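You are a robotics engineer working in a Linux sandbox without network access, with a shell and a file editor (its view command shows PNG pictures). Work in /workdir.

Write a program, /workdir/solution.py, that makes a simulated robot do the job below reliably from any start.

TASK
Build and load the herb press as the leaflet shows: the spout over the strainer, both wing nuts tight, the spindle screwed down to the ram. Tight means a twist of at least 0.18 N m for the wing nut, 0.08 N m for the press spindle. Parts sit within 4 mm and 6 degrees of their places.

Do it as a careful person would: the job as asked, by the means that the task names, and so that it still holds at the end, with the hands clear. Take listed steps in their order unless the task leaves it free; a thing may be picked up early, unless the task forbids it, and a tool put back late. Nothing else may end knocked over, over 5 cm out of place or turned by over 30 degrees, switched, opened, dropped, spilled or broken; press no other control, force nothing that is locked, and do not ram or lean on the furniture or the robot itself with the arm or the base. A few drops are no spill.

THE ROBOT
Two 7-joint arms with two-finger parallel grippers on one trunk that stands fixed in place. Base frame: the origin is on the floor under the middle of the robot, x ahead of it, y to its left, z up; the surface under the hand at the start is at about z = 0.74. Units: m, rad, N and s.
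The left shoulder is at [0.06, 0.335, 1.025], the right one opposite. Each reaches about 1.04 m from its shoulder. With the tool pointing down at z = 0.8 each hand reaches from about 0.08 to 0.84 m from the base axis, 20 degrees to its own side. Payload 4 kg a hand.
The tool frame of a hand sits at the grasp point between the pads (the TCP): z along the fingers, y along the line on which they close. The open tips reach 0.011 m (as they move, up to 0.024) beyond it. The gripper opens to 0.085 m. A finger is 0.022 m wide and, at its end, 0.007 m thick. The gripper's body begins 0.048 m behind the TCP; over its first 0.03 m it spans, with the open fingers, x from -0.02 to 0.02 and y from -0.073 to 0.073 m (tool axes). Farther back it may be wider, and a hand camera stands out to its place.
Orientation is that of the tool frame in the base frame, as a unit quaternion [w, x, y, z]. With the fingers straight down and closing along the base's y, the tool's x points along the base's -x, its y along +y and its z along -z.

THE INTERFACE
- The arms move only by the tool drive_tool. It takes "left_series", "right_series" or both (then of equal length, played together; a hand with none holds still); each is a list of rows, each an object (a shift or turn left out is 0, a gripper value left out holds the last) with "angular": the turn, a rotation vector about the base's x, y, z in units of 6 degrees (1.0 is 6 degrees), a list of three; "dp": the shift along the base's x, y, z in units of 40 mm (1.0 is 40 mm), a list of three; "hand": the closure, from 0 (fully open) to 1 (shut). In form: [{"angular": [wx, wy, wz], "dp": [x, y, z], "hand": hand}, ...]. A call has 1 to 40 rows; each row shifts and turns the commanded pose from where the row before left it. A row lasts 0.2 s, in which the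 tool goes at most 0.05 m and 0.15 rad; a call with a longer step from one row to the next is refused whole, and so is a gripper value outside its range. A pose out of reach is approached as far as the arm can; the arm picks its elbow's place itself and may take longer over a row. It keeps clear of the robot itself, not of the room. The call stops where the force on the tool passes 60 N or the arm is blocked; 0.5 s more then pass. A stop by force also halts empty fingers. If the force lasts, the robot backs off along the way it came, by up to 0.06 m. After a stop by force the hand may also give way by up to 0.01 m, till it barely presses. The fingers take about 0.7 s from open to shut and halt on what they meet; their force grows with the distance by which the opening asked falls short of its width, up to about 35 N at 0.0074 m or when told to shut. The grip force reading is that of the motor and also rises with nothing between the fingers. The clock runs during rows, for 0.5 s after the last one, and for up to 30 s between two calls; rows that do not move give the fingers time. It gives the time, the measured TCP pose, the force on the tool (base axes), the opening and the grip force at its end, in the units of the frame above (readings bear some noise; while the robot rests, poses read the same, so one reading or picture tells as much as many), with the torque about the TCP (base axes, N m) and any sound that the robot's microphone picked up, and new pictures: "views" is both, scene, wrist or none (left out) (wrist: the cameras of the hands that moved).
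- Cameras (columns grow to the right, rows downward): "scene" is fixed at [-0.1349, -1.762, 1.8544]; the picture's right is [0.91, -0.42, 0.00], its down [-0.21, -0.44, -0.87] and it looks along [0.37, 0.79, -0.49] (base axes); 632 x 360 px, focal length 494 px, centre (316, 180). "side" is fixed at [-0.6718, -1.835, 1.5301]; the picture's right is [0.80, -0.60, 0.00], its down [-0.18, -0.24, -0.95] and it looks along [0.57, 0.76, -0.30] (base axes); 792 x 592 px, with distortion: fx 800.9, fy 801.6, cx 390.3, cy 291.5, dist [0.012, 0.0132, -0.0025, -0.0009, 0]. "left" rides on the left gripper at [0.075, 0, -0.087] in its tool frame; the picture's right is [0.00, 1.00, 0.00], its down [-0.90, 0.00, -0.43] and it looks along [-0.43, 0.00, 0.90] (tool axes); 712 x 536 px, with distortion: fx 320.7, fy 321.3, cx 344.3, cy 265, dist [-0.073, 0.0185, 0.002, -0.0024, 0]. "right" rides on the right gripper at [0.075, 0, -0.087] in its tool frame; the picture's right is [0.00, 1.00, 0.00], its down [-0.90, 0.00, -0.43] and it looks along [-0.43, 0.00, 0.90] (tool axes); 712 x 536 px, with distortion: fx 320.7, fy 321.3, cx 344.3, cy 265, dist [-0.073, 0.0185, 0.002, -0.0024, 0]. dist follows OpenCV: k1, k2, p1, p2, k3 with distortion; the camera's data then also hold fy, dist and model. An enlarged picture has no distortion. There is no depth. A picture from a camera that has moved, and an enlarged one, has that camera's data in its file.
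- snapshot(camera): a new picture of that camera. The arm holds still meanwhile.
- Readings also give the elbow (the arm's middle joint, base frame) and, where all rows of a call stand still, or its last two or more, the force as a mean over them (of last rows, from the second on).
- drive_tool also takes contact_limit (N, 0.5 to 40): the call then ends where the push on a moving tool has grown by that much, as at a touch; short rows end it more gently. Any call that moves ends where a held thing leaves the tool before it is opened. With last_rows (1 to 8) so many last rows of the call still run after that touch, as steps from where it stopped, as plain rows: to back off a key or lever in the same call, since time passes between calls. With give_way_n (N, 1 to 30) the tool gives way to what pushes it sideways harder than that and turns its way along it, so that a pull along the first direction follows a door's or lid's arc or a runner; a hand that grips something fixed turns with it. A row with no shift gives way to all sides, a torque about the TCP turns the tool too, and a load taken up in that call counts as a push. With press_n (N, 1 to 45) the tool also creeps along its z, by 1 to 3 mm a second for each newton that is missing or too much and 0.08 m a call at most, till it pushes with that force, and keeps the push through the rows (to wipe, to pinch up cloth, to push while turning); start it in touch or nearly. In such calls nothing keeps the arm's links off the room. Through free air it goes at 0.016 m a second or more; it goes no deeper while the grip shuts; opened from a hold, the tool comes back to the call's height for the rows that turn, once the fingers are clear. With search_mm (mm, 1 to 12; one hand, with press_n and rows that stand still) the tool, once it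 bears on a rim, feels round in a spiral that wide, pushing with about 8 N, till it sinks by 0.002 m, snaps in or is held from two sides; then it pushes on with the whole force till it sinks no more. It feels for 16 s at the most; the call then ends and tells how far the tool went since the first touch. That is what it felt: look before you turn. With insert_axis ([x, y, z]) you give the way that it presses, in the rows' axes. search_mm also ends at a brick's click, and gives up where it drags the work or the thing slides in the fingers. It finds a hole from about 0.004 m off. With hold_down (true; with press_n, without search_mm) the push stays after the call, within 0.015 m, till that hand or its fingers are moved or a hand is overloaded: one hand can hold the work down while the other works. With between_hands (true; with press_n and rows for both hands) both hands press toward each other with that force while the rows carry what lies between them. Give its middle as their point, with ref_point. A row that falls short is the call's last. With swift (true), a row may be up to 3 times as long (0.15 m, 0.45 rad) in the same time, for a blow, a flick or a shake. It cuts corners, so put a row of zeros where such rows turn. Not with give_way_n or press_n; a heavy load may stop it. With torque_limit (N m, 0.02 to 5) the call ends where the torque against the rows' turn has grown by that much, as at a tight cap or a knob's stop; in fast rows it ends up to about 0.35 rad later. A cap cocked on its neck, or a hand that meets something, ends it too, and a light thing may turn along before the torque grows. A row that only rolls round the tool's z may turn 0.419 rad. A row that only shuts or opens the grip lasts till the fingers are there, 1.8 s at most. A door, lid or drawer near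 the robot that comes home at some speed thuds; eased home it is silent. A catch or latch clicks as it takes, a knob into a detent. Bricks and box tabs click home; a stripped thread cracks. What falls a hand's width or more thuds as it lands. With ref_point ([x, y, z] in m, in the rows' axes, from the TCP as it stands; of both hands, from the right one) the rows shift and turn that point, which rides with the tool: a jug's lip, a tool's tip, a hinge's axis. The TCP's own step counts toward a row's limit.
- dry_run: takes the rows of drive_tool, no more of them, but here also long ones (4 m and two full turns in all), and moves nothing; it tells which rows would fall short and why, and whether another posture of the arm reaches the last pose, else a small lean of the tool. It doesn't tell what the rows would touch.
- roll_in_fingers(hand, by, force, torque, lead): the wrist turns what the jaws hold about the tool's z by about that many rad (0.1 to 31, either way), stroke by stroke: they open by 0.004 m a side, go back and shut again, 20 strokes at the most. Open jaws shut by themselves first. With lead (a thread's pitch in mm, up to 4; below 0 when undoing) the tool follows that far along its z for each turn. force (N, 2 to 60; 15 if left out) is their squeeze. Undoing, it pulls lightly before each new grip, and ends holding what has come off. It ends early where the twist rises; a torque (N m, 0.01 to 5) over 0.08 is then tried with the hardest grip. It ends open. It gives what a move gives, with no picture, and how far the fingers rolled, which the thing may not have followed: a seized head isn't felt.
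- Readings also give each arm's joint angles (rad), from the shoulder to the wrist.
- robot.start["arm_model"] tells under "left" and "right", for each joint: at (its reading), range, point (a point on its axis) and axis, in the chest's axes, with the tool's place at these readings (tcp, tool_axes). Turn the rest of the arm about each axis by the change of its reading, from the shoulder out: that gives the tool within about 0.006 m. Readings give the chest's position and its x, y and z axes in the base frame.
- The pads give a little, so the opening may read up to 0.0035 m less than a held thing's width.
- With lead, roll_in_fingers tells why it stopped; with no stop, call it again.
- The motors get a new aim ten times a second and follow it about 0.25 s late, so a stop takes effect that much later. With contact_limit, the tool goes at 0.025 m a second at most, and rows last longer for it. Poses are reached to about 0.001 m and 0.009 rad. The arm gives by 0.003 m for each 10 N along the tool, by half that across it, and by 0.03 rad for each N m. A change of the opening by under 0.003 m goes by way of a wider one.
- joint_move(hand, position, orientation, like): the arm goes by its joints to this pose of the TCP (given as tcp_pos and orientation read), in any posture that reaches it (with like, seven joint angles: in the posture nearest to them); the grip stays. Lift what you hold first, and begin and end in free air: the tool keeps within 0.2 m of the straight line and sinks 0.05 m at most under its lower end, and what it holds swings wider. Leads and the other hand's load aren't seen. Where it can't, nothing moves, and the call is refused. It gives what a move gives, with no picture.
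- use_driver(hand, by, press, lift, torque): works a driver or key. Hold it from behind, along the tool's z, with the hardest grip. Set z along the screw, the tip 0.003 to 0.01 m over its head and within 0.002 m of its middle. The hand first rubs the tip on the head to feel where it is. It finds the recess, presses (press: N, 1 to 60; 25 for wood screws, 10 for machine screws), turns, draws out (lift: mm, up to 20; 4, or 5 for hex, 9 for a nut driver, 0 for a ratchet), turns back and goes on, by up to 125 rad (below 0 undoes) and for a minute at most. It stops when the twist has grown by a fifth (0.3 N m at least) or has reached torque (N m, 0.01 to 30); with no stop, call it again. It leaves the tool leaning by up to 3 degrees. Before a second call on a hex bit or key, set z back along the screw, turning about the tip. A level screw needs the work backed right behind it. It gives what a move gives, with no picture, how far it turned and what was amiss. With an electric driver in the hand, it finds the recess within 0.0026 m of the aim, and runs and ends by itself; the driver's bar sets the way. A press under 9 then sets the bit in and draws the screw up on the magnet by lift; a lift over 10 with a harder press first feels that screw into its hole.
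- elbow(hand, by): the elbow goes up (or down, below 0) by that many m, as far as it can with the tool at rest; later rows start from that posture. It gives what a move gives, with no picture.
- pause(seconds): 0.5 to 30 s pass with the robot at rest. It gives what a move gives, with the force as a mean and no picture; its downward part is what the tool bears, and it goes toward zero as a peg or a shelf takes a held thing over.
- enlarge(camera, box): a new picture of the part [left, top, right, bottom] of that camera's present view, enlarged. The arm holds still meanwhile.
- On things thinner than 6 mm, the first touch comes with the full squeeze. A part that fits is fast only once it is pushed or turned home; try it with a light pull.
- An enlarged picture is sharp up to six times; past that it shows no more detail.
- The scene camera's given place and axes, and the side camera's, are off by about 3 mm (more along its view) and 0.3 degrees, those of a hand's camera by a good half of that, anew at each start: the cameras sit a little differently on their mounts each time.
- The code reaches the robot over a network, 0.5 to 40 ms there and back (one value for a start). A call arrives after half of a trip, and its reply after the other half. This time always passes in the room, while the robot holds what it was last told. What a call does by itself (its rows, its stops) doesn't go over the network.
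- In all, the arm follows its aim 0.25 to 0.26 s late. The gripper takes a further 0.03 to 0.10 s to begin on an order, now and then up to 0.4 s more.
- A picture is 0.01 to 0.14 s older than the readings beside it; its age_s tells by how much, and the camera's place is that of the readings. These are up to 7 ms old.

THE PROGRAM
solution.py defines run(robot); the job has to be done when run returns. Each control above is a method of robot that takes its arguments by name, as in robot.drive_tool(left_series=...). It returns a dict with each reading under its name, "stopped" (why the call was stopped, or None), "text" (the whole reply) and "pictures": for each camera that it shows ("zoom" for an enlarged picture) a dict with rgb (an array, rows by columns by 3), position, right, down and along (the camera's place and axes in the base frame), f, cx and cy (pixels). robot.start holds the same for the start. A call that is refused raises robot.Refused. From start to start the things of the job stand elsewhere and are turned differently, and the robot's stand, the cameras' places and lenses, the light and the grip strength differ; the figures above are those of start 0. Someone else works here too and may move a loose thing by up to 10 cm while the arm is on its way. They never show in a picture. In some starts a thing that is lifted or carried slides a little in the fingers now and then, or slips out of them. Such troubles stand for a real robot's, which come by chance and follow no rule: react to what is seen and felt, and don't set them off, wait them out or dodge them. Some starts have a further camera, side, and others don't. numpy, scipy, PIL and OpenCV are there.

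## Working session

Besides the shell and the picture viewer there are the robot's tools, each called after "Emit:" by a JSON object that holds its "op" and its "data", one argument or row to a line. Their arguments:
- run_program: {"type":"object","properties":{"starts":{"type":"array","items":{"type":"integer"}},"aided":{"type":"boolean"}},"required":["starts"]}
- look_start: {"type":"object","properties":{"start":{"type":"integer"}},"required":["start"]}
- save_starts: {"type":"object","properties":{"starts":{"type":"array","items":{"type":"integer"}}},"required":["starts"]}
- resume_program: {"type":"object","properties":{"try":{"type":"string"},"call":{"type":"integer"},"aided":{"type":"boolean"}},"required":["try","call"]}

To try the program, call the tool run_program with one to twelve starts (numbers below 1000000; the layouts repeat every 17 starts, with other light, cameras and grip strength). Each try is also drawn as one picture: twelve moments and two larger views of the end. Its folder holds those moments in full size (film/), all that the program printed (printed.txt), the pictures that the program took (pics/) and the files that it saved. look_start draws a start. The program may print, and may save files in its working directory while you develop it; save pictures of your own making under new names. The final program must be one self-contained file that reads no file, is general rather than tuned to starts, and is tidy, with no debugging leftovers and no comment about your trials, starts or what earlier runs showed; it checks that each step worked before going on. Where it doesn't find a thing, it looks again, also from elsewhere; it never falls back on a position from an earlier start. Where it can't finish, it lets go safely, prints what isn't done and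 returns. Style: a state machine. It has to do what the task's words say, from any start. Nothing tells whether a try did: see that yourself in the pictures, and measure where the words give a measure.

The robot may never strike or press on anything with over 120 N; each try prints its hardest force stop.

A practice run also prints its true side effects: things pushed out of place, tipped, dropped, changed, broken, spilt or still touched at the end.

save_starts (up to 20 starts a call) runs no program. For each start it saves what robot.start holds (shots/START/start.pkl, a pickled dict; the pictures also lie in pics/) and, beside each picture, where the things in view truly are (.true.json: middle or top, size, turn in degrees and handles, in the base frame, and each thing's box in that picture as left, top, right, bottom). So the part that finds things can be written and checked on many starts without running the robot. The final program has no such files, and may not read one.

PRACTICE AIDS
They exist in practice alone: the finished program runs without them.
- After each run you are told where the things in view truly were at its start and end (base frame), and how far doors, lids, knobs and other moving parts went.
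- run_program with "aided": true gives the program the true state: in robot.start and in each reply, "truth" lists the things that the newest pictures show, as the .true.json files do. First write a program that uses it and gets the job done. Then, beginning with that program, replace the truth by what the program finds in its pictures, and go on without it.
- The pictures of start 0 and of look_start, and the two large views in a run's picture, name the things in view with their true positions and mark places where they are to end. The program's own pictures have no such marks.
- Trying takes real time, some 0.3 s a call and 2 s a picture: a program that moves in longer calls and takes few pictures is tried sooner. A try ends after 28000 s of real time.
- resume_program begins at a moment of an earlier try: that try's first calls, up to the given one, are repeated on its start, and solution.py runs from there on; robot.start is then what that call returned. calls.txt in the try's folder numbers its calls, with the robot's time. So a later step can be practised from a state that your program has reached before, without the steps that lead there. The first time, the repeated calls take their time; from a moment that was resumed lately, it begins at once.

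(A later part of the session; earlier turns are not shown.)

```bash
cd /workdir; ls runs/036_start53 | sed 's/[0-9]\+/N/g' | sort | uniq -c; cat dev/hooks.py
```

```text
    106 aN.png
      3 cN_AIM_SPOUT.pkl
     13 cN_ALIGN.pkl
     15 cN_APPROACH.pkl
     14 cN_CARRY.pkl
     13 cN_CHECK.pkl
     18 cN_CHOOSE.pkl
      1 cN_FIND.pkl
      1 cN_FINISH.pkl
     14 cN_GRASP.pkl
     10 cN_INSERT.pkl
      1 cN_RECOVER.pkl
      3 cN_REGRIP.pkl
      3 cN_SCREW.pkl
      3 cN_START_THREAD.pkl
      1 cN_SURVEY.pkl
      3 cN_TIGHTEN.pkl
      1 calls.txt
      1 film.png
      1 log.txt
      1 printed.txt
      1 solution.py
      1 vN_check_bag.jpg
      1 vN_check_bag.pkl
      1 vN_check_basket.jpg
      1 vN_check_basket.pkl
      1 vN_check_beam.jpg
      1 vN_check_beam.pkl
      2 vN_check_collar.jpg
      2 vN_check_collar.pkl
      1 vN_check_cup.jpg
      1 vN_check_cup.pkl
      1 vN_check_disc.jpg
      1 vN_check_disc.pkl
      2 vN_check_nut.jpg
      2 vN_check_nut.pkl
      1 vN_check_pan.jpg
      1 vN_check_pan.pkl
      1 vN_check_ram.jpg
      1 vN_check_ram.pkl
      1 vN_check_spindle.jpg
      1 vN_check_spindle.pkl
      1 vN_check_strainer.jpg
      1 vN_check_strainer.pkl
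     13 vN_frame_frame.jpg
     13 vN_frame_frame.pkl
      2 vN_load_bag.jpg
      2 vN_load_bag.pkl
      2 vN_load_basket.jpg
      2 vN_load_basket.pkl
      2 vN_load_beam.jpg
      2 vN_load_beam.pkl
      4 vN_load_collar.jpg
      4 vN_load_collar.pkl
      2 vN_load_cup.jpg
      2 vN_load_cup.pkl
      2 vN_load_disc.jpg
      2 vN_load_disc.pkl
      4 vN_load_nut.jpg
      4 vN_load_nut.pkl
      2 vN_load_pan.jpg
      2 vN_load_pan.pkl
      2 vN_load_ram.jpg
      2 vN_load_ram.pkl
      2 vN_load_spindle.jpg
      2 vN_load_spindle.pkl
      2 vN_load_strainer.jpg
      2 vN_load_strainer.pkl
      2 vN_sight_bag.jpg
      2 vN_sight_bag.pkl
      4 vN_sight_basket.jpg
      4 vN_sight_basket.pkl
      2 vN_sight_beam.jpg
      2 vN_sight_beam.pkl
      4 vN_sight_collar.jpg
      4 vN_sight_collar.pkl
      2 vN_sight_cup.jpg
      2 vN_sight_cup.pkl
      2 vN_sight_disc.jpg
      2 vN_sight_disc.pkl
      5 vN_sight_nut.jpg
      5 vN_sight_nut.pkl
      2 vN_sight_pan.jpg
      2 vN_sight_pan.pkl
      2 vN_sight_ram.jpg
      2 vN_sight_ram.pkl
      2 vN_sight_spindle.jpg
      2 vN_sight_spindle.pkl
      2 vN_sight_strainer.jpg
      2 vN_sight_strainer.pkl
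      3 vN_spout_pan.jpg
      3 vN_spout_pan.pkl
      1 vN_track_basket.jpg
      1 vN_track_basket.pkl


# ======== dev hooks
import pickle, time, os, sys, io, traceback, zlib, resource
np.set_printoptions(precision=4, suppress=True, linewidth=250)
LOG = None
T0 = time.time()
CALLS = [0]
TRUTH = [None]
def fmt(a):
    if isinstance(a, (float, np.floating)): return '%.3g' % a
    if isinstance(a, np.ndarray): return '[' + ' '.join(('%.4f' if 0.02 < abs(a).max() < 1.3 and len(a) == 3 and 0.7 < a[2] < 1.3 and a[0] > 0.2 else '%.2f') % v for v in a.ravel()) + ']'
    if isinstance(a, (list, tuple)): return '(' + ' '.join(map(fmt, a)) + ')'
    return str(a)
def note(*a):
    global LOG
    if LOG is None: LOG = open('log.txt', 'w')
    LOG.write(' '.join(map(fmt, a)) + '\n'); LOG.flush()
_print = print
def print(*a):
    _print(*a); note('>>', *a)
def trace(arm, n, options):
    r = arm.reply
    extra = [l for l in r['text'].split('\n') if not l.startswith(('left', 'right', 'chest', 'time_s'))]
    note('      .', CALLS[0], r['time_s'], arm.hand[0], n, options or '', arm.tool.p, 'yaw %.0f' % (arm.tool.yaw / DEG), 'gap %.1f' % (arm.gap * 1000), 'F', arm.force, 'M', arm.moment, 'q', arm.joints, *extra)
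def show(name, view, kind, pose, others, **more):
    P(open('v%03d_%s_%s.pkl' % (CALLS[0], name, kind.name.split()[-1]), 'wb')).dump(dict(view=view, kind=kind, pose=pose, others=[([k for k in FIXTURES + PARTS if k.shape is s][0], p) for s, p in others], truth=TRUTH[0], **more))
    for t in TRUTH[0] or []:
        if t['name'].split()[-1] == kind.name.split()[-1] and np.linalg.norm(np.subtract(t['centre'], pose(kind.shape.middle))) < 0.05:
            note('      true', (np.subtract(t['centre'], pose(kind.shape.middle))) / MM, 'yaw', t['yaw'], 'tilt', t['tilt'], 'foot', t['foot_top_z'][0], {k: v for k, v in t.items() if k not in ('name','centre','size','yaw','tilt','foot_top_z','box')} or '')
    im = (255 * (view.rgb / 255.) ** 0.75).astype(np.uint8)
    p, _ = view.edges(kind.shape, pose, others)
    for q in view.project(p): cv2.circle(im, tuple(int(v * 16) for v in q), 18, (255, 0, 0), -1, cv2.LINE_AA, 4)
    cv2.imwrite('v%03d_%s_%s.jpg' % (CALLS[0], name, kind.name.split()[-1]), im[:, :, ::-1])
class Counting:
    def __init__(s, robot): s.r = robot; s.start = robot.start; s.Refused = robot.Refused
    def __getattr__(s, name):
        f = getattr(s.r, name)
        def call(**k):
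            CALLS[0] += 1
            r = f(**k)
            if r.get('truth'): TRUTH[0] = r['truth'] if isinstance(r['truth'], list) else r['truth'].get('things')
            return r
        return call
SAVED = {}
class P(pickle.Pickler):
    def persistent_id(s, o):
        if isinstance(o, Counting): return ('robot',)
        if isinstance(o, Kind): return ('kind', o.name)
        if isinstance(o, State): return ('state', o.name)
        if isinstance(o, type) and issubclass(o, Job): return ('class', 'Job')
        if isinstance(o, type) and o.__name__ in ('Job', 'Arm', 'Pose', 'View', 'Thing', 'Step', 'Grip'): return ('class', o.__name__)
        if isinstance(o, np.ndarray) and o.nbytes > 100000:
            if o.dtype != np.uint8: return ('array', '', o.shape)
            key = zlib.crc32(np.ascontiguousarray(o))
            if key not in SAVED:
                SAVED[key] = 'a%d.png' % len(SAVED); cv2.imwrite(SAVED[key], o)
            return ('array', SAVED[key], o.shape)
def load(path, robot=None):
    cache = {}
    class U(pickle.Unpickler):
        def persistent_load(s, p):
            if p[0] == 'robot': return robot
            if p[0] == 'kind': return [k for k in FIXTURES + PARTS if k.name == p[1]][0]
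            if p[0] == 'state': return State[p[1]]
            if p[0] == 'class': return globals()[p[1]]
            if not p[1]: return np.ones(p[2], np.float32)
            if p[1] not in cache: cache[p[1]] = cv2.imread(os.path.join(os.path.dirname(path), p[1]))
            return cache[p[1]]
    return U(open(path, 'rb')).load()
def checkpoint(job, state):
    note('##', state.name, job.thing.kind.name if job.thing else '', 'call', CALLS[0], 'real %.0f' % (time.time() - T0), 'cpu %.0f' % time.process_time(), 'MB', resource.getrusage(0).ru_maxrss // 1024)
    if state.name not in ('REGRIP', 'SCREW') or job.turned < 5: P(open('c%03d_%s.pkl' % (CALLS[0], state.name), 'wb')).dump((job, state))
    if STOP_AT and STOP_AT(job, state): raise SystemExit
def run(robot):
    robot = Counting(robot)
    try:
        if RESUME:
            job, state = load(RESUME, robot); CALLS[0] = int(os.path.basename(RESUME)[1:].split('_')[0])
            fresh = leaflet_steps()
            for a, b in zip(job.steps, fresh): a.__dict__.update({k: v for k, v in b.__dict__.items() if k != 'thing'})
            for k, v in Job.__new__(Job).__dict__.items(): job.__dict__.setdefault(k, v)
            if 'experiment' in globals(): return experiment(job, state)
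            job.run(state)
        else: Job(robot).run()
    except SystemExit: pass
    except Exception: note(traceback.format_exc()); raise
```

```bash
cd /workdir; cat src/10_geom.py src/20_shapes.py
```

```text
import math
from contextlib import suppress
from dataclasses import dataclass, field
from enum import Enum, auto
from functools import cached_property, lru_cache
from itertools import chain, islice, product

import cv2
import numpy as np
from scipy.spatial.transform import Rotation

MM = 0.001
DEG = math.pi / 180
EX, EY, EZ = np.eye(3)
DOWN = np.diag([-1.0, 1.0, -1.0])
TABLE = 0.74


# ---------------------------------------------------------------- geometry

def unit(v):
    v = np.asarray(v, float)
    return v / np.maximum(np.linalg.norm(v, axis=-1, keepdims=True), 1e-12)


def thin(rows, most):
    return rows[::max(1, math.ceil(len(rows) / most))]


def rot(vector):
    return Rotation.from_rotvec(vector).as_matrix()


def rotvec(matrix):
    return Rotation.from_matrix(matrix).as_rotvec()


def wrap(angle):
    return (angle + math.pi) % (2 * math.pi) - math.pi


def angle_between(a, b):
    return math.acos(np.clip(unit(a) @ unit(b), -1, 1))


def swing(a, b):
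    """The shortest rotation that takes direction a to direction b."""
    axis = np.cross(a, b)
    if np.linalg.norm(axis) < 1e-9:
        axis = np.cross(a, EX if abs(a[0]) < 0.9 else EY)
    return rot(unit(axis) * angle_between(a, b))


class Pose:
    """A place p and a rotation matrix R."""

    def __init__(self, p=(0, 0, 0), R=None):
        self.p = np.array(p, float)
        self.R = np.eye(3) if R is None else np.array(R, float)

    def __matmul__(self, other):
        return Pose(self.p + self.R @ other.p, self.R @ other.R)

    def __call__(self, points):
        return np.asarray(points) @ self.R.T + self.p

    def local(self, points):
        return (np.asarray(points) - self.p) @ self.R

    def inverse(self):
        return Pose(-self.p @ self.R, self.R.T)

    def shifted(self, shift):
        return Pose(self.p + shift, self.R)

    def turned(self, vector, about=None):
        about = self.p if about is None else about
        turn = rot(vector)
        return Pose(about + turn @ (self.p - about), turn @ self.R)

    @property
    def axis(self):
        return self.R[:, 2]

    @property
    def yaw(self):
        """The heading of the y axis, counted from the base's y."""
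        return math.atan2(-self.R[0, 1], self.R[1, 1])


def flat(p, yaw=0.0):
    return Pose(p, rot(EZ * yaw))


def tilt_of(pose):
    return math.acos(min(max(pose.axis[2], -1), 1))


def lean_of(tool):
    return math.pi - tilt_of(tool)


def upright(pose):
    return Pose(pose.p, swing(pose.axis, EZ) @ pose.R)


def mean_pose(poses):
    turns = Rotation.from_matrix([pose.R for pose in poses])
    return Pose(np.mean([pose.p for pose in poses], axis=0), turns.mean().as_matrix())


# ---------------------------------------------------------------- shapes

class Shape:
    """Solids, sharp edges and coloured patches of a thing. They are given in mm and kept in m."""

    def __init__(self, step=2.0):
        self.step = step
        self.tubes, self.boxes, self.sides, self.shoulders = [], [], [], []
        self.edge_points, self.edge_tangents = np.zeros((0, 3)), np.zeros((0, 3))
        self.patches, self.colour, self.coloured_from = {}, None, 0

    def tube(self, outer, inner, z0, z1, x=0, y=0):
        self.tubes.append(np.array([outer, inner, z0, z1, x, y]) * MM)
        return self

    def box(self, x0, x1, y0, y1, z0, z1):
        self.boxes.append(np.array([[x0, y0, z0], [x1, y1, z1]]) * MM)
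        return self

    def edges(self, points, tangents):
        self.edge_points = np.vstack([self.edge_points, points * MM])
        self.edge_tangents = np.vstack([self.edge_tangents, unit(tangents)])
        return self

    def around(self, r, start=0, end=360):
        count = max(6, int(max(24, 2 * math.pi * r / self.step) * (end - start) / 360))
        a = (start + (np.arange(count) + 0.5) / count * (end - start)) * DEG
        return np.c_[np.cos(a), np.sin(a), 0 * a]

    def along(self, p, q):
        p, q = np.array(p, float), np.array(q, float)
        count = max(3, int(np.linalg.norm(q - p) / self.step))
        return p + (np.arange(count)[:, None] + 0.5) / count * (q - p)

    def circle(self, r, z, x=0, y=0, start=0, end=360):
        u = self.around(r, start, end)
        return self.edges(r * u + [x, y, z], np.cross(EZ, u))

    def wave(self, r, z, depth, lobes):
        """A circle whose radius swells and shrinks."""
        u = self.around(r)
        a = lobes * np.arctan2(u[:, 1:2], u[:, :1])
        return self.edges((r + depth * np.cos(a)) * u + z * EZ, r * np.cross(EZ, u) - lobes * depth * np.sin(a) * u)

    def line(self, *corners):
        for p, q in zip(corners, corners[1:]):
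            points = self.along(p, q)
            self.edges(points, np.tile(np.subtract(q, p), (len(points), 1)))
        return self

    def side(self, r, z0, z1, x=0, y=0):
        """A cylinder's wall, whose outline depends on where it is seen from."""
        self.sides.append((r * MM, self.along([x, y, z0], [x, y, z1]) * MM))
        return self

    def shoulder(self, r, z, rounding):
        """A rounded upper rim, which shows an edge on its far side only."""
        outward = self.around(r)
        self.shoulders.append((outward, ((r - rounding) * outward + (z - rounding) * EZ) * MM, rounding * MM))
        return self

    def patch(self, colour, points):
        self.patches[colour] = np.vstack([self.patches.get(colour, points[:0]), points * MM])
        return self

    def ring(self, colour, r, z, x=0, y=0):
        return self.patch(colour, r * self.around(r / 2) + [x, y, z])

    def stripe(self, colour, p, q):
        return self.patch(colour, self.along(p, q)[::2])

    def border(self, colour, x, y, z):
        corners = [(-x, -y, z), (x, -y, z), (x, y, z), (-x, y, z), (-x, -y, z)]
        return self.patch(colour, np.vstack([self.along(p, q)[::4] for p, q in zip(corners, corners[1:])]))

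    def coated(self, colour, z=0):
        """The colour of the solids from this height up."""
        self.colour, self.coloured_from = colour, z * MM
        return self

    @cached_property
    def coat(self):
        points = self.skin(self.radius / 8)
        return points[points[:, 2] >= self.coloured_from]

    def patches_at(self, pose):
        """The coloured patches of the shape at this pose. Where it has fallen over, its coat stands in for them."""
        if tilt_of(pose) < 25 * DEG:
            return {colour: pose(thin(points, 36)) for colour, points in self.patches.items()}
        points, outward = pose(self.skin(self.radius / 8)), self.around(1)
        return {self.colour: pose(thin(self.coat, 120)),
                "not " + self.colour: points[(points @ outward.T).argmax(0)] + 8 * MM * outward}

    def resting(self, turn):
        """The pose in which the shape, turned like this, lies on the origin."""
        return Pose(-turn @ self.middle * [1, 1, 0] - EZ * (self.skin(3 * MM) @ turn[2]).min(), turn)

    def distance(self, points, stretch=1, filled=False):
        """Signed distance of points, in the shape's own frame, from its solids.

        Heights count stretch times. With filled, all that lies under a solid counts as solid too.
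        """
        x, y, z = np.moveaxis(points, -1, 0)
        best = np.full(x.shape, np.inf)
        for outer, inner, z0, z1, cx, cy in self.tubes:
            r = np.hypot(x - cx, y - cy)
            a = np.maximum(r - outer, inner - r) if inner else r - outer
            b = stretch * np.maximum(z0 - filled - z, z - z1)
            best = np.minimum(best, np.where((a > 0) & (b > 0), np.hypot(a, b), np.maximum(a, b)))
        for low, high in self.boxes:
            a, b = np.maximum(low[0] - x, x - high[0]), np.maximum(low[1] - y, y - high[1])
            c = stretch * np.maximum(low[2] - filled - z, z - high[2])
            outside = np.sqrt(np.maximum(a, 0) ** 2 + np.maximum(b, 0) ** 2 + np.maximum(c, 0) ** 2)
            best = np.minimum(best, np.where(outside > 0, outside, np.maximum(a, np.maximum(b, c))))
        return best

    def blocks(self, points, eye, grow):
        """Which of the lines from the points to just before the eye pass through the solids, made wider by grow."""
        ways = (eye - points + 1e-9)[:, None]
        ways -= 25 * MM * unit(ways)
        starts = points[:, None] + 1 * MM * unit(ways)
        hit = np.zeros(len(points), bool)
        if self.boxes:
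            low, high = np.moveaxis(self.boxes, 1, 0) + np.outer([-1, 1], [grow, grow, -0.5 * MM])[:, None]
            a, b = (low - starts) / ways, (high - starts) / ways
            hit |= (np.maximum(np.minimum(a, b).max(2), 0) < np.minimum(np.maximum(a, b).min(2), 1)).any(1)
        if self.tubes:
            outer, inner, z0, z1, x, y = np.transpose(self.tubes)
            a, b = ((z - starts[..., 2]) / ways[..., 2] for z in (z0 + 0.5 * MM, z1 - 0.5 * MM))
            first, last = np.maximum(np.minimum(a, b), 0), np.minimum(np.maximum(a, b), 1)
            x, y, u, v = starts[..., 0] - x, starts[..., 1] - y, ways[..., 0], ways[..., 1]
            nearest = np.clip(-(x * u + y * v) / (u * u + v * v), first, last)
            r_first, r_near, r_last = (np.hypot(x + t * u, y + t * v) for t in (first, nearest, last))
            hit |= ((first < last) & (r_near < outer + grow) & (np.maximum(r_first, r_last) > inner - grow)).any(1)
        return hit

    def outline(self, eye):
        """Points and tangents of all the edges, as seen from a point in the shape's frame."""
        points, tangents = [self.edge_points], [self.edge_tangents]
        for r, middles in self.sides:
            to_eye = (eye - middles[0]) * [1, 1, 0]
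            cos = r / max(np.linalg.norm(to_eye), 1e-9)
            if cos < 0.6:
                u = unit(to_eye)
                for sign in (1, -1):
                    points.append(middles + r * (cos * u + sign * math.sqrt(1 - cos ** 2) * np.cross(EZ, u)))
                    tangents.append(np.tile(EZ, (len(middles), 1)))
        for outward, middles, rounding in self.shoulders:
            normals = unit(np.cross(np.cross(EZ, outward), eye - middles))
            points.append((middles + rounding * normals)[normals[:, 2] > 0.1])
            tangents.append(np.cross(EZ, outward)[normals[:, 2] > 0.1])
        return np.vstack(points), np.vstack(tangents)

    @cached_property
    def bounds(self):
        corners = [[[x - r, y - r, z0], [x + r, y + r, z1]] for r, _, z0, z1, x, y in self.tubes]
        corners = np.vstack(corners + self.boxes)
        return np.array([corners.min(0), corners.max(0)])

    @cached_property
    def middle(self):
        return self.bounds.mean(0)

    @cached_property
    def radius(self):
        return np.linalg.norm(self.bounds[1] - self.middle)

    @lru_cache(64)
    def skin(self, step):
        """Points all over the solids' surfaces."""
        def span(a, b):
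            return np.linspace(a, b, max(2, math.ceil((b - a) / step) + 1))
        points = []
        for outer, inner, z0, z1, x, y in self.tubes:
            for r in span(inner, outer):
                a = span(0, 2 * math.pi * max(r, 2 * step))[:-1] / max(r, 2 * step)
                for z in span(z0, z1) if r == outer else (z0, z1):
                    points.append(np.c_[x + r * np.cos(a), y + r * np.sin(a), z + 0 * a])
        for low, high in self.boxes:
            grid = np.stack(np.meshgrid(*map(span, low, high)), -1).reshape(-1, 3)
            points.append(grid[((grid == low) | (grid == high)).any(1)])
        return np.vstack(points)


def fingertip(gap):
    """How far the fingertips reach beyond the TCP at this opening: the fingers swing on links."""
    return math.sqrt(0.05715 ** 2 - (gap / 2 - 0.0058) ** 2) - 0.0328


@lru_cache(64)
def gripper_shape(gap):
    tip, half = fingertip(gap) / MM, gap / 2 / MM
    s = Shape().box(-20, 20, -28, 28, -100, -46).tube(40, 0, -300, -97)
    s.box(-57, -27, -19, 19, -121, -75).box(62, 103, -16, 16, -118, -80).box(30, 82, -46, 46, -162, -138)
    for sign in (1, -1):
        for x, y0, y1, z0, z1 in (
                (11, half, half + 7, tip - 38, tip),
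                (11, half + 7, half + 13.5, tip - 38, tip - 5.5),
                (16, half + 1, half + 22, tip - 52, tip - 35),
                (12, half + 18, half + 33, tip - 58, tip - 42),
                (19, half / 2 + 2, half / 2 + 24, tip - 70, tip - 50),
                (8, 40, 63 + half * 0.28, -95, tip - 58 - (42.5 - half) * 0.25)):
            s.box(-x, x, *sorted((sign * y0, sign * y1)), z0, z1)
    return s


def finger_outline(gap):
    """The fingers' edges as the hand's camera sees them."""
    tip, half = fingertip(gap) / MM, gap / 2 / MM
    s = Shape(1)
    for sign in (1, -1):
        inner, outer = sign * half, sign * (half + 7)
        s.line((-10.5, inner, tip - 5), (-10.5, inner, tip - 15)).line((-6, inner, tip), (6, inner, tip))
        s.line((10.3, inner + sign, tip - 1.7), (10.3, outer - sign, tip - 1.7))
        s.line((11, outer, tip - 4), (11, outer, tip - 9))
        s.line((11, inner + 2 * sign, tip - 5), (11, inner + 2 * sign, tip - 25))
    return s
```

```bash
cd /workdir; cat src/30_parts.py src/40_view.py
```

```text
RING, PEDESTAL, POSTS = (0, -55), (0, 28.1), ((-80, 28.1), (80, 28.1))


def frame_shape():
    s = Shape(3).box(-110, 110, -90, 90, 0, 11.5).tube(28, 24, 11, 16.3, *RING).tube(28, 25.5, 16, 18, *RING)
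    s.tube(36, 0, 11, 61, *PEDESTAL).tube(34, 0, 60, 63, *PEDESTAL)
    x, y = 109.7, 89.7
    for z in (0.7, 11):
        s.line((-x, -y, z), (x, -y, z), (x, y, z), (-x, y, z), (-x, -y, z))
    s.circle(28, 18.1, *RING).circle(24, 16.4, *RING).circle(36, 61.6, *PEDESTAL).side(36, 14, 59, *PEDESTAL)
    for x, y in POSTS:
        s.tube(13, 0, 11, 17, x, y).tube(8.9, 0, 17, 152.5, x, y).tube(4.7, 0, 152, 185.5, x, y)
        s.circle(13.05, 17.7, x, y).circle(8.95, 152.6, x, y).circle(4.25, 185.7, x, y)
        s.side(8.95, 20, 150, x, y).side(4.9, 157, 184, x, y)
        s.ring("steel", 11, 17, x, y)
    return s.ring("green", 28, 63, *PEDESTAL).border("green", 102, 82, 12).border("not green", 119, 99, 12)


def tray_shape(colour):
    s = Shape(6).box(-120, 120, -150, 150, 0, 5)
    for sign in (1, -1):
        s.box(*sorted((sign * 116, sign * 120)), -150, 150, 0, 12)
        s.box(-120, 120, *sorted((sign * 146, sign * 150)), 0, 12)
    for x, y in ((120, 150), (116, 146)):
        s.line((-x, -y, 12), (x, -y, 12), (x, y, 12), (-x, y, 12), (-x, -y, 12))
    return s.border(colour, 107, 137, 5).border("not " + colour, 129, 159, 5)


def fitted_tray_shape():
    s = tray_shape("cream").tube(13, 0, 5, 40, 15, 95).circle(13, 40, 15, 95).circle(8, 40, 15, 95)
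    for y in (-45, 45):
        s.box(60, 104, y - 4, y + 4, 5, 17)
        s.line((60, y - 4, 17), (104, y - 4, 17)).line((60, y + 4, 17), (104, y + 4, 17))
    for x in (-70, 5):
        s.tube(4, 0, 5, 13, x, -55).tube(4, 0, 5, 13, x, -110)
    return s


def leaflet_shape():
    s = Shape(6)
    for step in range(1, 16):
        s.box(-210, 210, step * 12, 190, 0, step * 16.7)
    s.line((-210, 130, 183), (-210, 0, 2), (210, 0, 2), (210, 130, 183))
    s.stripe("paper", (-200, 4, 6), (200, 4, 6)).stripe("wood", (-200, -9, 0), (200, -9, 0))
    for sign in (1, -1):
        s.stripe("paper", (sign * 203, 5, 9), (sign * 203, 50, 72))
        s.stripe("not paper", (sign * 220, 5, 0), (sign * 220, 30, 0))
    return s


def cup_shape():
    s = Shape().coated("white").tube(23, 20.8, 0, 30).tube(23, 0, 0, 3)
    s.circle(23, 30).circle(20.8, 30).circle(21.6, 0).circle(22.95, 1.8).side(23, 3, 29)
    return s.ring("white", 21.9, 30).ring("grey", 12, 30).ring("not white", 30, 30)


def strainer_shape():
    s = Shape().coated("brass").tube(25, 22.5, 7.5, 18).tube(19, 0, 0, 2.4).tube(20, 17, 2, 7.5)
    s.circle(25, 18).circle(22.5, 18).circle(25, 7.8).circle(15.5, 2.4).side(25, 8, 17)
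    return s.ring("brass", 23.7, 18).ring("brass", 22.3, 13).ring("grey", 5, 3).ring("not brass", 32, 18)


def spout_shape():
    s = Shape(3).box(-8.3, 8.3, -78, -50, 6, 9).stripe("grey", (0, -57, 16), (0, -77, 16))
    for sign in (1, -1):
        inner, outer = sign * 5.65, sign * 8.35
        s.box(*sorted((inner, outer)), -78, -50, 9, 23.6).stripe("grey", (sign * 7, -55, 24), (sign * 7, -77, 24))
        s.line((outer, -53, 23.6), (outer, -78, 23.6)).line((inner, -50, 23.6), (inner, -78, 23.6))
        s.line((outer, -53, 6), (outer, -78, 6))
    return s


def pan_shape():
    s = spout_shape().coated("steel")
    s.tube(52, 49.2, 8, 24).tube(50.5, 0, 6.5, 9).tube(41, 37.5, 0, 6.5).tube(3.7, 0, 9, 18)
    s.circle(52, 23.9, start=-80, end=260).circle(49.2, 23.9, start=-82, end=262).side(52, 9, 23)
    s.circle(39, 0.3).circle(37, 2.4).circle(50.25, 6.5).circle(52, 8.5, start=-80, end=260)
    return s.ring("steel", 40, 12).ring("not steel", 60, 24)


def disc_shape():
    s = Shape().coated("black").tube(25.2, 4.5, 0, 11.2)
    s.circle(25.25, 11.3).circle(25.2, 0.7).circle(4.5, 10.3).side(25.2, 1, 10)
    return s.ring("black", 21.5, 11.3).ring("black", 12, 11.3).ring("not black", 32, 11.3)


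def bag_shape():
    s = Shape().coated("yellow").tube(23.3, 0, 5, 20).tube(20, 0, 0, 25)
    s.circle(24.4, 12.5).shoulder(23.8, 24.9, 7)
    return s.ring("yellow", 18, 25).ring("yellow", 7, 25).ring("not yellow", 31, 20)


def basket_shape():
    s = Shape().coated("brown").tube(29, 26.5, 0, 54.5)
    s.circle(28.9, 54.3).circle(26.7, 54.3).circle(26.7, 0).side(29.2, 2, 54)
    for hoop_edge in (3.6, 11.3, 38.4, 46.1):
        s.circle(29.3, hoop_edge)
    return s.ring("brown", 27.6, 54.5).ring("brown", 27.6, 30).ring("not brown", 36, 54.5)


def ram_shape():
    s = Shape().coated("steel").tube(25.5, 0, 0, 7).tube(11.8, 0, 7, 41.5)
    s.circle(25.4, 7.2).circle(11.6, 41.3).circle(25.5, 1.2).side(12, 10, 40).side(25.5, 1, 7)
    return s.ring("steel", 22, 7.5).ring("grey", 6, 42).ring("not steel", 32, 7.5)


def beam_shape():
    s = Shape().coated("green").box(-70, -14, -10.7, 10.7, 0, 15.7).box(14, 70, -10.7, 10.7, 0, 15.7)
    s.tube(18.8, 7.5, 0, 15.7).tube(13, 7.5, 15, 19.8).circle(12.9, 19.8).circle(7.5, 17.8).ring("brass", 11, 20)
    for sign in (1, -1):
        s.tube(14.4, 5.7, 0, 15.7, sign * 80).circle(5.7, 15.7, sign * 80).side(14.4, 1, 15, sign * 80)
        for z in (0.3, 15.5):
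            s.circle(14.4, z, sign * 80, start=90 - sign * 90 - 125, end=90 - sign * 90 + 125)
            s.circle(18.8, z, start=sign * 90 - 50, end=sign * 90 + 50)
            s.line((-69, sign * 10.8, z), (-17, sign * 10.8, z)).line((17, sign * 10.8, z), (69, sign * 10.8, z))
        s.stripe("green", (sign * 20, 0, 16), (sign * 72, 0, 16)).ring("green", 10, 16, sign * 80)
        s.stripe("not green", (-90, sign * 28, 16), (90, sign * 28, 16))
    return s


def collar_shape():
    s = Shape(1.5).coated("brass").tube(11.4, 5.5, 0, 8.8)
    s.circle(11.38, 8.8).circle(11.5, 0.2).circle(6.55, 9.1).circle(5.58, 8).circle(5.55, 1).side(11.48, 1, 8)
    return s.ring("brass", 8.5, 8.5).ring("not brass", 17, 8.5)


def nut_shape():
    s = Shape(1.5).coated("steel").tube(9.5, 5.2, 0, 10).ring("steel", 7.3, 10)
    s.circle(9.5, 9.7).circle(5.45, 9.7).circle(9.5, 0.2).circle(5.45, 0.3).side(9.5, 1, 9)
    wing = ((9.5, 1), (20, 5.2), (23.4, 14.3), (20.3, 20.3), (14.5, 19), (9.3, 11))
    for sign in (1, -1):
        for x0, x1, z0, z1 in ((9, 15, 3, 12), (14.5, 20.3, 5.2, 19.8), (20, 23, 12, 16)):
            s.box(*sorted((sign * x0, sign * x1)), -1.9, 1.9, z0, z1)
        for y in (-1.95, 1.95):
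            s.line(*((sign * x, y, z) for x, z in wing))
        s.stripe("grey", (sign * 10, 0, 11), (sign * 22, 0, 17))
        s.stripe("not steel", (-16, sign * 15, 10), (16, sign * 15, 10))
        s.stripe("not steel", (sign * 30, -8, 10), (sign * 30, 8, 10))
    return s


def spindle_shape():
    s = Shape(1.5).coated("black", 63).tube(6.6, 0, 0, 63).tube(24.8, 0, 63, 75).tube(20, 0, 75, 77)
    s.wave(25.25, 75.1, 0.6, 12).wave(25.25, 63.1, 0.6, 12).circle(6.5, 0.8).side(6.85, 2, 58)
    return s.ring("black", 21, 77).ring("black", 10, 78).ring("not black", 33, 77)


@dataclass(eq=False)
class Kind:
    """A kind of thing.

    least: the poorest match that still counts as seeing it. fold: how often it repeats in a turn about its axis
    (0: it is round). heights: how far above the table it may rest, in mm. slack: how far it may be off that, in mm
    and degrees. reversible: whether it is the same upside down.
    """
    name: str
    shape: Shape
    least: float
    fold: int = 0
    heights: tuple = (2.5,)
    slack: tuple = (3, 2)
    count: int = 1
    reversible: bool = False


FRAME = Kind("press frame", frame_shape(), 0.17, 1, (0,), (0, 0))
TEAL_TRAY = Kind("teal tray", tray_shape("teal"), 0.25, 2, (0,), (0, 0))
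CREAM_TRAY = Kind("cream tray", fitted_tray_shape(), 0.25, 1, (0,), (0, 0))
LEAFLET = Kind("leaflet", leaflet_shape(), 0.25, 1, (0,), (0, 0))
CUP = Kind("oil cup", cup_shape(), 0.33)
STRAINER = Kind("strainer", strainer_shape(), 0.25, slack=(3, 5))
PAN = Kind("drip pan", pan_shape(), 0.3, 1)
DISC = Kind("drain disc", disc_shape(), 0.3, reversible=True)
BAG = Kind("herb bag", bag_shape(), 0.2, slack=(3, 0), reversible=True)
BASKET = Kind("stave basket", basket_shape(), 0.17)
RAM = Kind("ram", ram_shape(), 0.22)
BEAM = Kind("beam", beam_shape(), 0.28, 2, (2.5, 13), (5, 8))
COLLAR = Kind("collar", collar_shape(), 0.25, count=2, reversible=True)
NUT = Kind("wing nut", nut_shape(), 0.17, 2, slack=(3, 8), count=2)
SPINDLE = Kind("spindle", spindle_shape(), 0.28, 12)
SPOUT = spout_shape()
SUPPORTS = (FRAME, TEAL_TRAY, CREAM_TRAY)
FIXTURES = SUPPORTS + (LEAFLET,)
PARTS = (CUP, STRAINER, PAN, DISC, BAG, BASKET, RAM, BEAM, COLLAR, NUT, SPINDLE)

# Mean and spread of log(red / green), log(blue / green) and log(green), counted from the table's wood.
COLOURS = {
    "wood": ((0, 0, -0.1), (0.03, 0.035, 0.4)),
    "cream": ((-0.09, 0.12, 0.15), (0.025, 0.03, 0.35)),
    "teal": ((-0.68, 0.26, -0.35), (0.12, 0.04, 0.35)),
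    "green": ((-0.47, 0.05, -0.5), (0.08, 0.04, 0.3)),
    "black": ((-0.13, 0.25, -0.95), (0.04, 0.05, 0.22)),
    "steel": ((-0.11, 0.215, -0.2), (0.035, 0.035, 0.25)),
    "grey": ((-0.11, 0.215, -0.3), (0.045, 0.04, 0.5)),
    "white": ((-0.12, 0.21, 0.2), (0.04, 0.035, 0.28)),
    "paper": ((-0.11, 0.2, 0.25), (0.035, 0.05, 0.35)),
    "brass": ((0.08, -0.46, -0.45), (0.06, 0.13, 0.3)),
    "yellow": ((0.04, -0.36, -0.08), (0.03, 0.05, 0.22)),
    "brown": ((0.12, -0.11, -0.5), (0.045, 0.07, 0.35)),
}


# ---------------------------------------------------------------- pictures

def hue_and_level(tones):
    return np.stack([tones[..., 0] - tones[..., 1], tones[..., 2] - tones[..., 1], tones[..., 1]], -1)


def wood_tone(views):
    """The table's colour as one camera renders it."""
    grid = np.stack(np.meshgrid(np.arange(0.4, 0.8, 0.01), np.arange(-0.5, 0.5, 0.01), [TABLE]), -1).reshape(-1, 3)
    pixels = [(view, view.project(grid)) for view in views]
    tones = hue_and_level(np.vstack([v.lookup(v.tone(1), px)[v.inside(px)] for v, px in pixels]))
    middle = np.array([0.17, -0.3, 5])
    for radius in (0.15, 0.1, 0.06, 0.04, 0.04):
        off = np.linalg.norm(tones[:, :2] - middle[:2], axis=1)
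        middle = np.median(tones[off <= max(radius, np.percentile(off, 5))], axis=0)
    return middle


class View:
    """An enlarged picture from a hand's camera."""

    def __init__(self, picture, arm):
        self.arm, self.gap = arm, round(arm.gap, 4)
        self.rgb = picture["rgb"]
        self.f, self.centre = picture["f"], np.array([picture["cx"], picture["cy"]])
        axes = np.array([picture["right"], picture["down"], picture["along"]]).T
        self.nominal = Pose(picture["position"], Rotation.from_matrix(axes).as_matrix())

    @property
    def tool(self):
        return self.nominal @ self.arm.mount.inverse()

    @property
    def camera(self):
        return self.corrected(self.arm.mount_error)

    @lru_cache(16)
    def corrected(self, error):
        return self.nominal @ error

    def project(self, points):
        local = self.camera.local(points)
        return self.f * local[..., :2] / np.maximum(local[..., 2:], 1e-3) + self.centre - 0.5

    def inside(self, pixels):
        return ((pixels > 2) & (pixels < np.array(self.rgb.shape[1::-1]) - 3)).all(-1)

    def scale(self, point):
        """Pixels per metre at this point."""
        return self.f / max(self.camera.local(point)[2], 0.02)

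    def sees(self, points, shape, pose, others):
        """Which points of a shape are in the picture and not behind itself, the hand or other things."""
        shown = self.inside(self.project(points))
        eye = self.camera.p
        solids = [(shape, pose, -0.5 * MM), (gripper_shape(self.gap), self.tool, 1 * MM)]
        for other, place in others:
            way, off = eye - pose(shape.middle), place(other.middle) - pose(shape.middle)
            if np.linalg.norm(off - way * np.clip(off @ way / (way @ way), 0, 1)) < shape.radius + other.radius:
                solids.append((other, place, 0.8 * MM))
        for solid, place, grow in solids:
            shown[shown] = ~solid.blocks(place.local(points[shown]), place.local(eye), grow)
        return shown

    def edges(self, shape, pose, others, most=700):
        """The visible edge points of a shape, and the direction across each in which it is measured."""
        points, tangents = (thin(a, most) for a in shape.outline(pose.local(self.camera.p)))
        points, tangents = pose(points), tangents @ pose.R.T
        across = np.cross(unit(points - self.camera.p), tangents)
        keep = (np.linalg.norm(across, axis=1) > 0.3) & self.sees(points, shape, pose, others)
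        return points[keep], unit(across[keep])

    @staticmethod
    def lookup(image, pixels):
        pixels = pixels.astype(np.float32)
        rows = pixels.reshape(-1, pixels.shape[-2], 2)
        parts = [cv2.remap(image, rows[i:i + 30000], None, cv2.INTER_LINEAR, borderMode=cv2.BORDER_REPLICATE)
                 for i in range(0, len(rows), 30000)]
        return np.concatenate(parts).reshape(pixels.shape[:-1] + image.shape[2:])

    @staticmethod
    def blur_step(sigma):
        return 2 ** (round(2 * math.log2(max(sigma, 0.7))) / 2)

    @lru_cache(16)
    def tone(self, sigma):
        """The logarithm of the picture, blurred."""
        return cv2.GaussianBlur(np.log(self.rgb.astype(np.float32) + 12), (0, 0), sigma)

    @lru_cache(14)
    def grain(self, sigma):
        """The way that edges run at each pixel, as the cosine and sine of twice their angle; weak ones count less."""
        fine = self.blur_step(sigma / 2)
        gx, gy = (cv2.Sobel(self.tone(fine), cv2.CV_32F, dx, 1 - dx) * (2.5 * fine / 8) for dx in (1, 0))
        xx, yy, xy = (cv2.transform(g, np.ones((1, 3))) for g in (gx * gx, gy * gy, gx * gy))
        energy = xx + yy + 0.15 ** 2
        return cv2.GaussianBlur(cv2.merge([(xx - yy) / energy, 2 * xy / energy]), (0, 0), sigma)

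    def likeness(self, colour, tones):
        """How much these tones look like the colour, from 0 to 1."""
        if colour.startswith("not "):
            return 1 - self.likeness(colour[4:], tones)
        mean, spread = COLOURS[colour]
        off = (hue_and_level(tones) - (self.arm.wood + mean).astype(np.float32)) / np.float32(spread)
        return 1 / (1 + (np.einsum("...i,...i", off, off) / 4.5) ** 2)

    @lru_cache(14)
    def colour_image(self, colour):
        return self.likeness(colour, self.tone(1))

    @cached_property
    def unblocked(self):
        """The pixels that the hand's own fingers leave free."""
        mask = np.ones(self.rgb.shape[:2], np.float32)
        for box in gripper_shape(self.gap).boxes:
            corners = self.tool(np.stack(np.meshgrid(*box.T), -1).reshape(-1, 3))
            if self.camera.local(corners)[:, 2].min() > 0.02:
                hull = cv2.convexHull(self.project(corners).astype(np.int32))
                cv2.fillConvexPoly(mask, hull, 0)
        return mask

    def onto_plane(self, image, corner, cell, size):
        """An image of this view laid out on a level grid."""
        camera = self.camera
        lens = np.array([[self.f, 0, self.centre[0] - 0.5], [0, self.f, self.centre[1] - 0.5], [0, 0, 1]])
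        mapping = lens @ camera.R.T @ np.array([EY * cell, EX * cell, corner - camera.p]).T
        return cv2.warpPerspective(image, mapping, size[::-1], flags=cv2.INTER_LINEAR | cv2.WARP_INVERSE_MAP)

    def find_edges(self, points, across, reach):
        """The offset of the best edge within reach of each point, and that edge's contrast."""
        scale = self.scale(points.mean(0))
        sigma = self.blur_step(reach * scale / 8)
        reach = max(reach, 2.5 / scale)
        offsets = np.linspace(-1.2, 1.2, 33) * reach
        step = offsets[1] - offsets[0]
        profile = self.lookup(self.tone(sigma), self.project(points[:, None] + offsets[:, None] * across[:, None]))
        slope = np.linalg.norm(profile[:, 2:] - profile[:, :-2], axis=2) / (2 * step * scale) * 2.5 * sigma
        middle = slope[:, 1:-1]
        peaks = (middle >= slope[:, :-2]) & (middle > slope[:, 2:])
        merit = np.where(peaks, middle * np.exp(-(offsets[2:-2] / reach) ** 2), 0)
        rows, best = np.arange(len(points)), merit.argmax(1)
        a, b, c = (slope[rows, best + i] for i in range(3))
        shift = np.clip(0.5 * (c - a) / np.maximum(2 * b - a - c, 1e-6), -0.5, 0.5)
        return offsets[2:-2][best] + shift * step, np.where(merit[rows, best] > 0, b, 0)

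    def equations(self, points, across, reach):
        """Points, directions, offsets and weights that tie edge points to this picture."""
        if len(points) < 8:
            return points[:0], across[:0], np.zeros(0), np.zeros(0)
        offsets, contrast = self.find_edges(points, across, reach)
        noise = math.hypot(0.25 * MM, 0.7 / self.scale(points.mean(0)))
        spread = max(0.35 * reach, 0.7 * noise)
        weights = contrast ** 2 / (contrast ** 2 + 0.12 ** 2) / (1 + (offsets / spread) ** 2) ** 2
        return points, across, offsets, weights / (noise ** 2 * math.sqrt(len(points)))

    def finger_edges(self):
        outline = finger_outline(self.gap)
        points = self.tool(outline.edge_points)
        across = unit(np.cross(points - self.camera.p, outline.edge_tangents @ self.tool.R.T))
        shown = self.inside(self.project(points))
        return points[shown], across[shown]


def freedom(shifts, turns, axes=np.eye(3)):
    """How far a pose may be off, in mm along and degrees about three axes, as a matrix of shifts and turns."""
    return np.diag(np.r_[np.multiply(shifts, MM), np.multiply(turns, DEG)] + 1e-5) @ np.kron(np.eye(2), axes.T)


def refine(shape, pose, views, others, spread, reaches=(2, 1.3, 0.8, 0.6, 0.5, 0.5), prior=None):
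    """Fit a shape's pose to the edges in the views; it may be off the prior by the spread, which is a freedom."""
    prior = prior or pose
    stiffness = np.linalg.inv(spread.T @ spread)
    for reach in reaches:
        drift = np.r_[prior.p - pose.p, rotvec(prior.R @ pose.R.T)]
        normal, pull = stiffness.copy(), stiffness @ drift
        for view in views:
            points, across, offsets, weights = view.equations(*view.edges(shape, pose, others), reach * MM)
            rows = np.c_[across, np.cross(points - pose.p, across)]
            normal += rows.T @ (rows * weights[:, None])
            pull += rows.T @ (offsets * weights)
        step = np.linalg.solve(normal, pull)
        pose = pose.turned(step[3:]).shifted(step[:3])
    return pose


def calibrate(arm, shape, pose, views, others):
    """Find how an arm's camera sits on its mount, from its fingers and one thing; gives that thing's pose."""
    spread = np.array([0.1, 0.1, 0.5 * MM, 0.05 * DEG, 0.05 * DEG, 1] + [1.5 * MM] * 3 + [0.2 * DEG] * 3)
    prior = pose
    for reach in (16, 16, 12, 12, 8, 8, 6, 4, 3, 2, 1.5, 1, 0.8, 0.6, 0.6):
        error = arm.mount_error
        drift = np.r_[prior.p - pose.p, rotvec(prior.R @ pose.R.T), -error.p, -rotvec(error.R)]
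        normal, pull = np.diag(spread ** -2), drift * spread ** -2
        for view in views:
            camera = view.camera
            for edges, moves in ((view.edges(shape, pose, others), 1), (view.finger_edges(), 0)):
                points, across, offsets, weights = view.equations(*edges, reach * MM)
                rows = np.c_[moves * across, moves * np.cross(points - pose.p, across),
                             -across @ camera.R, -np.cross(points - camera.p, across) @ camera.R]
                normal += rows.T @ (rows * weights[:, None])
                pull += rows.T @ (offsets * weights)
        step = np.linalg.solve(normal, pull)
        pose = pose.turned(step[3:6]).shifted(step[:3])
        arm.mount_error = error @ Pose(step[6:9], rot(step[9:]))
    return pose
```

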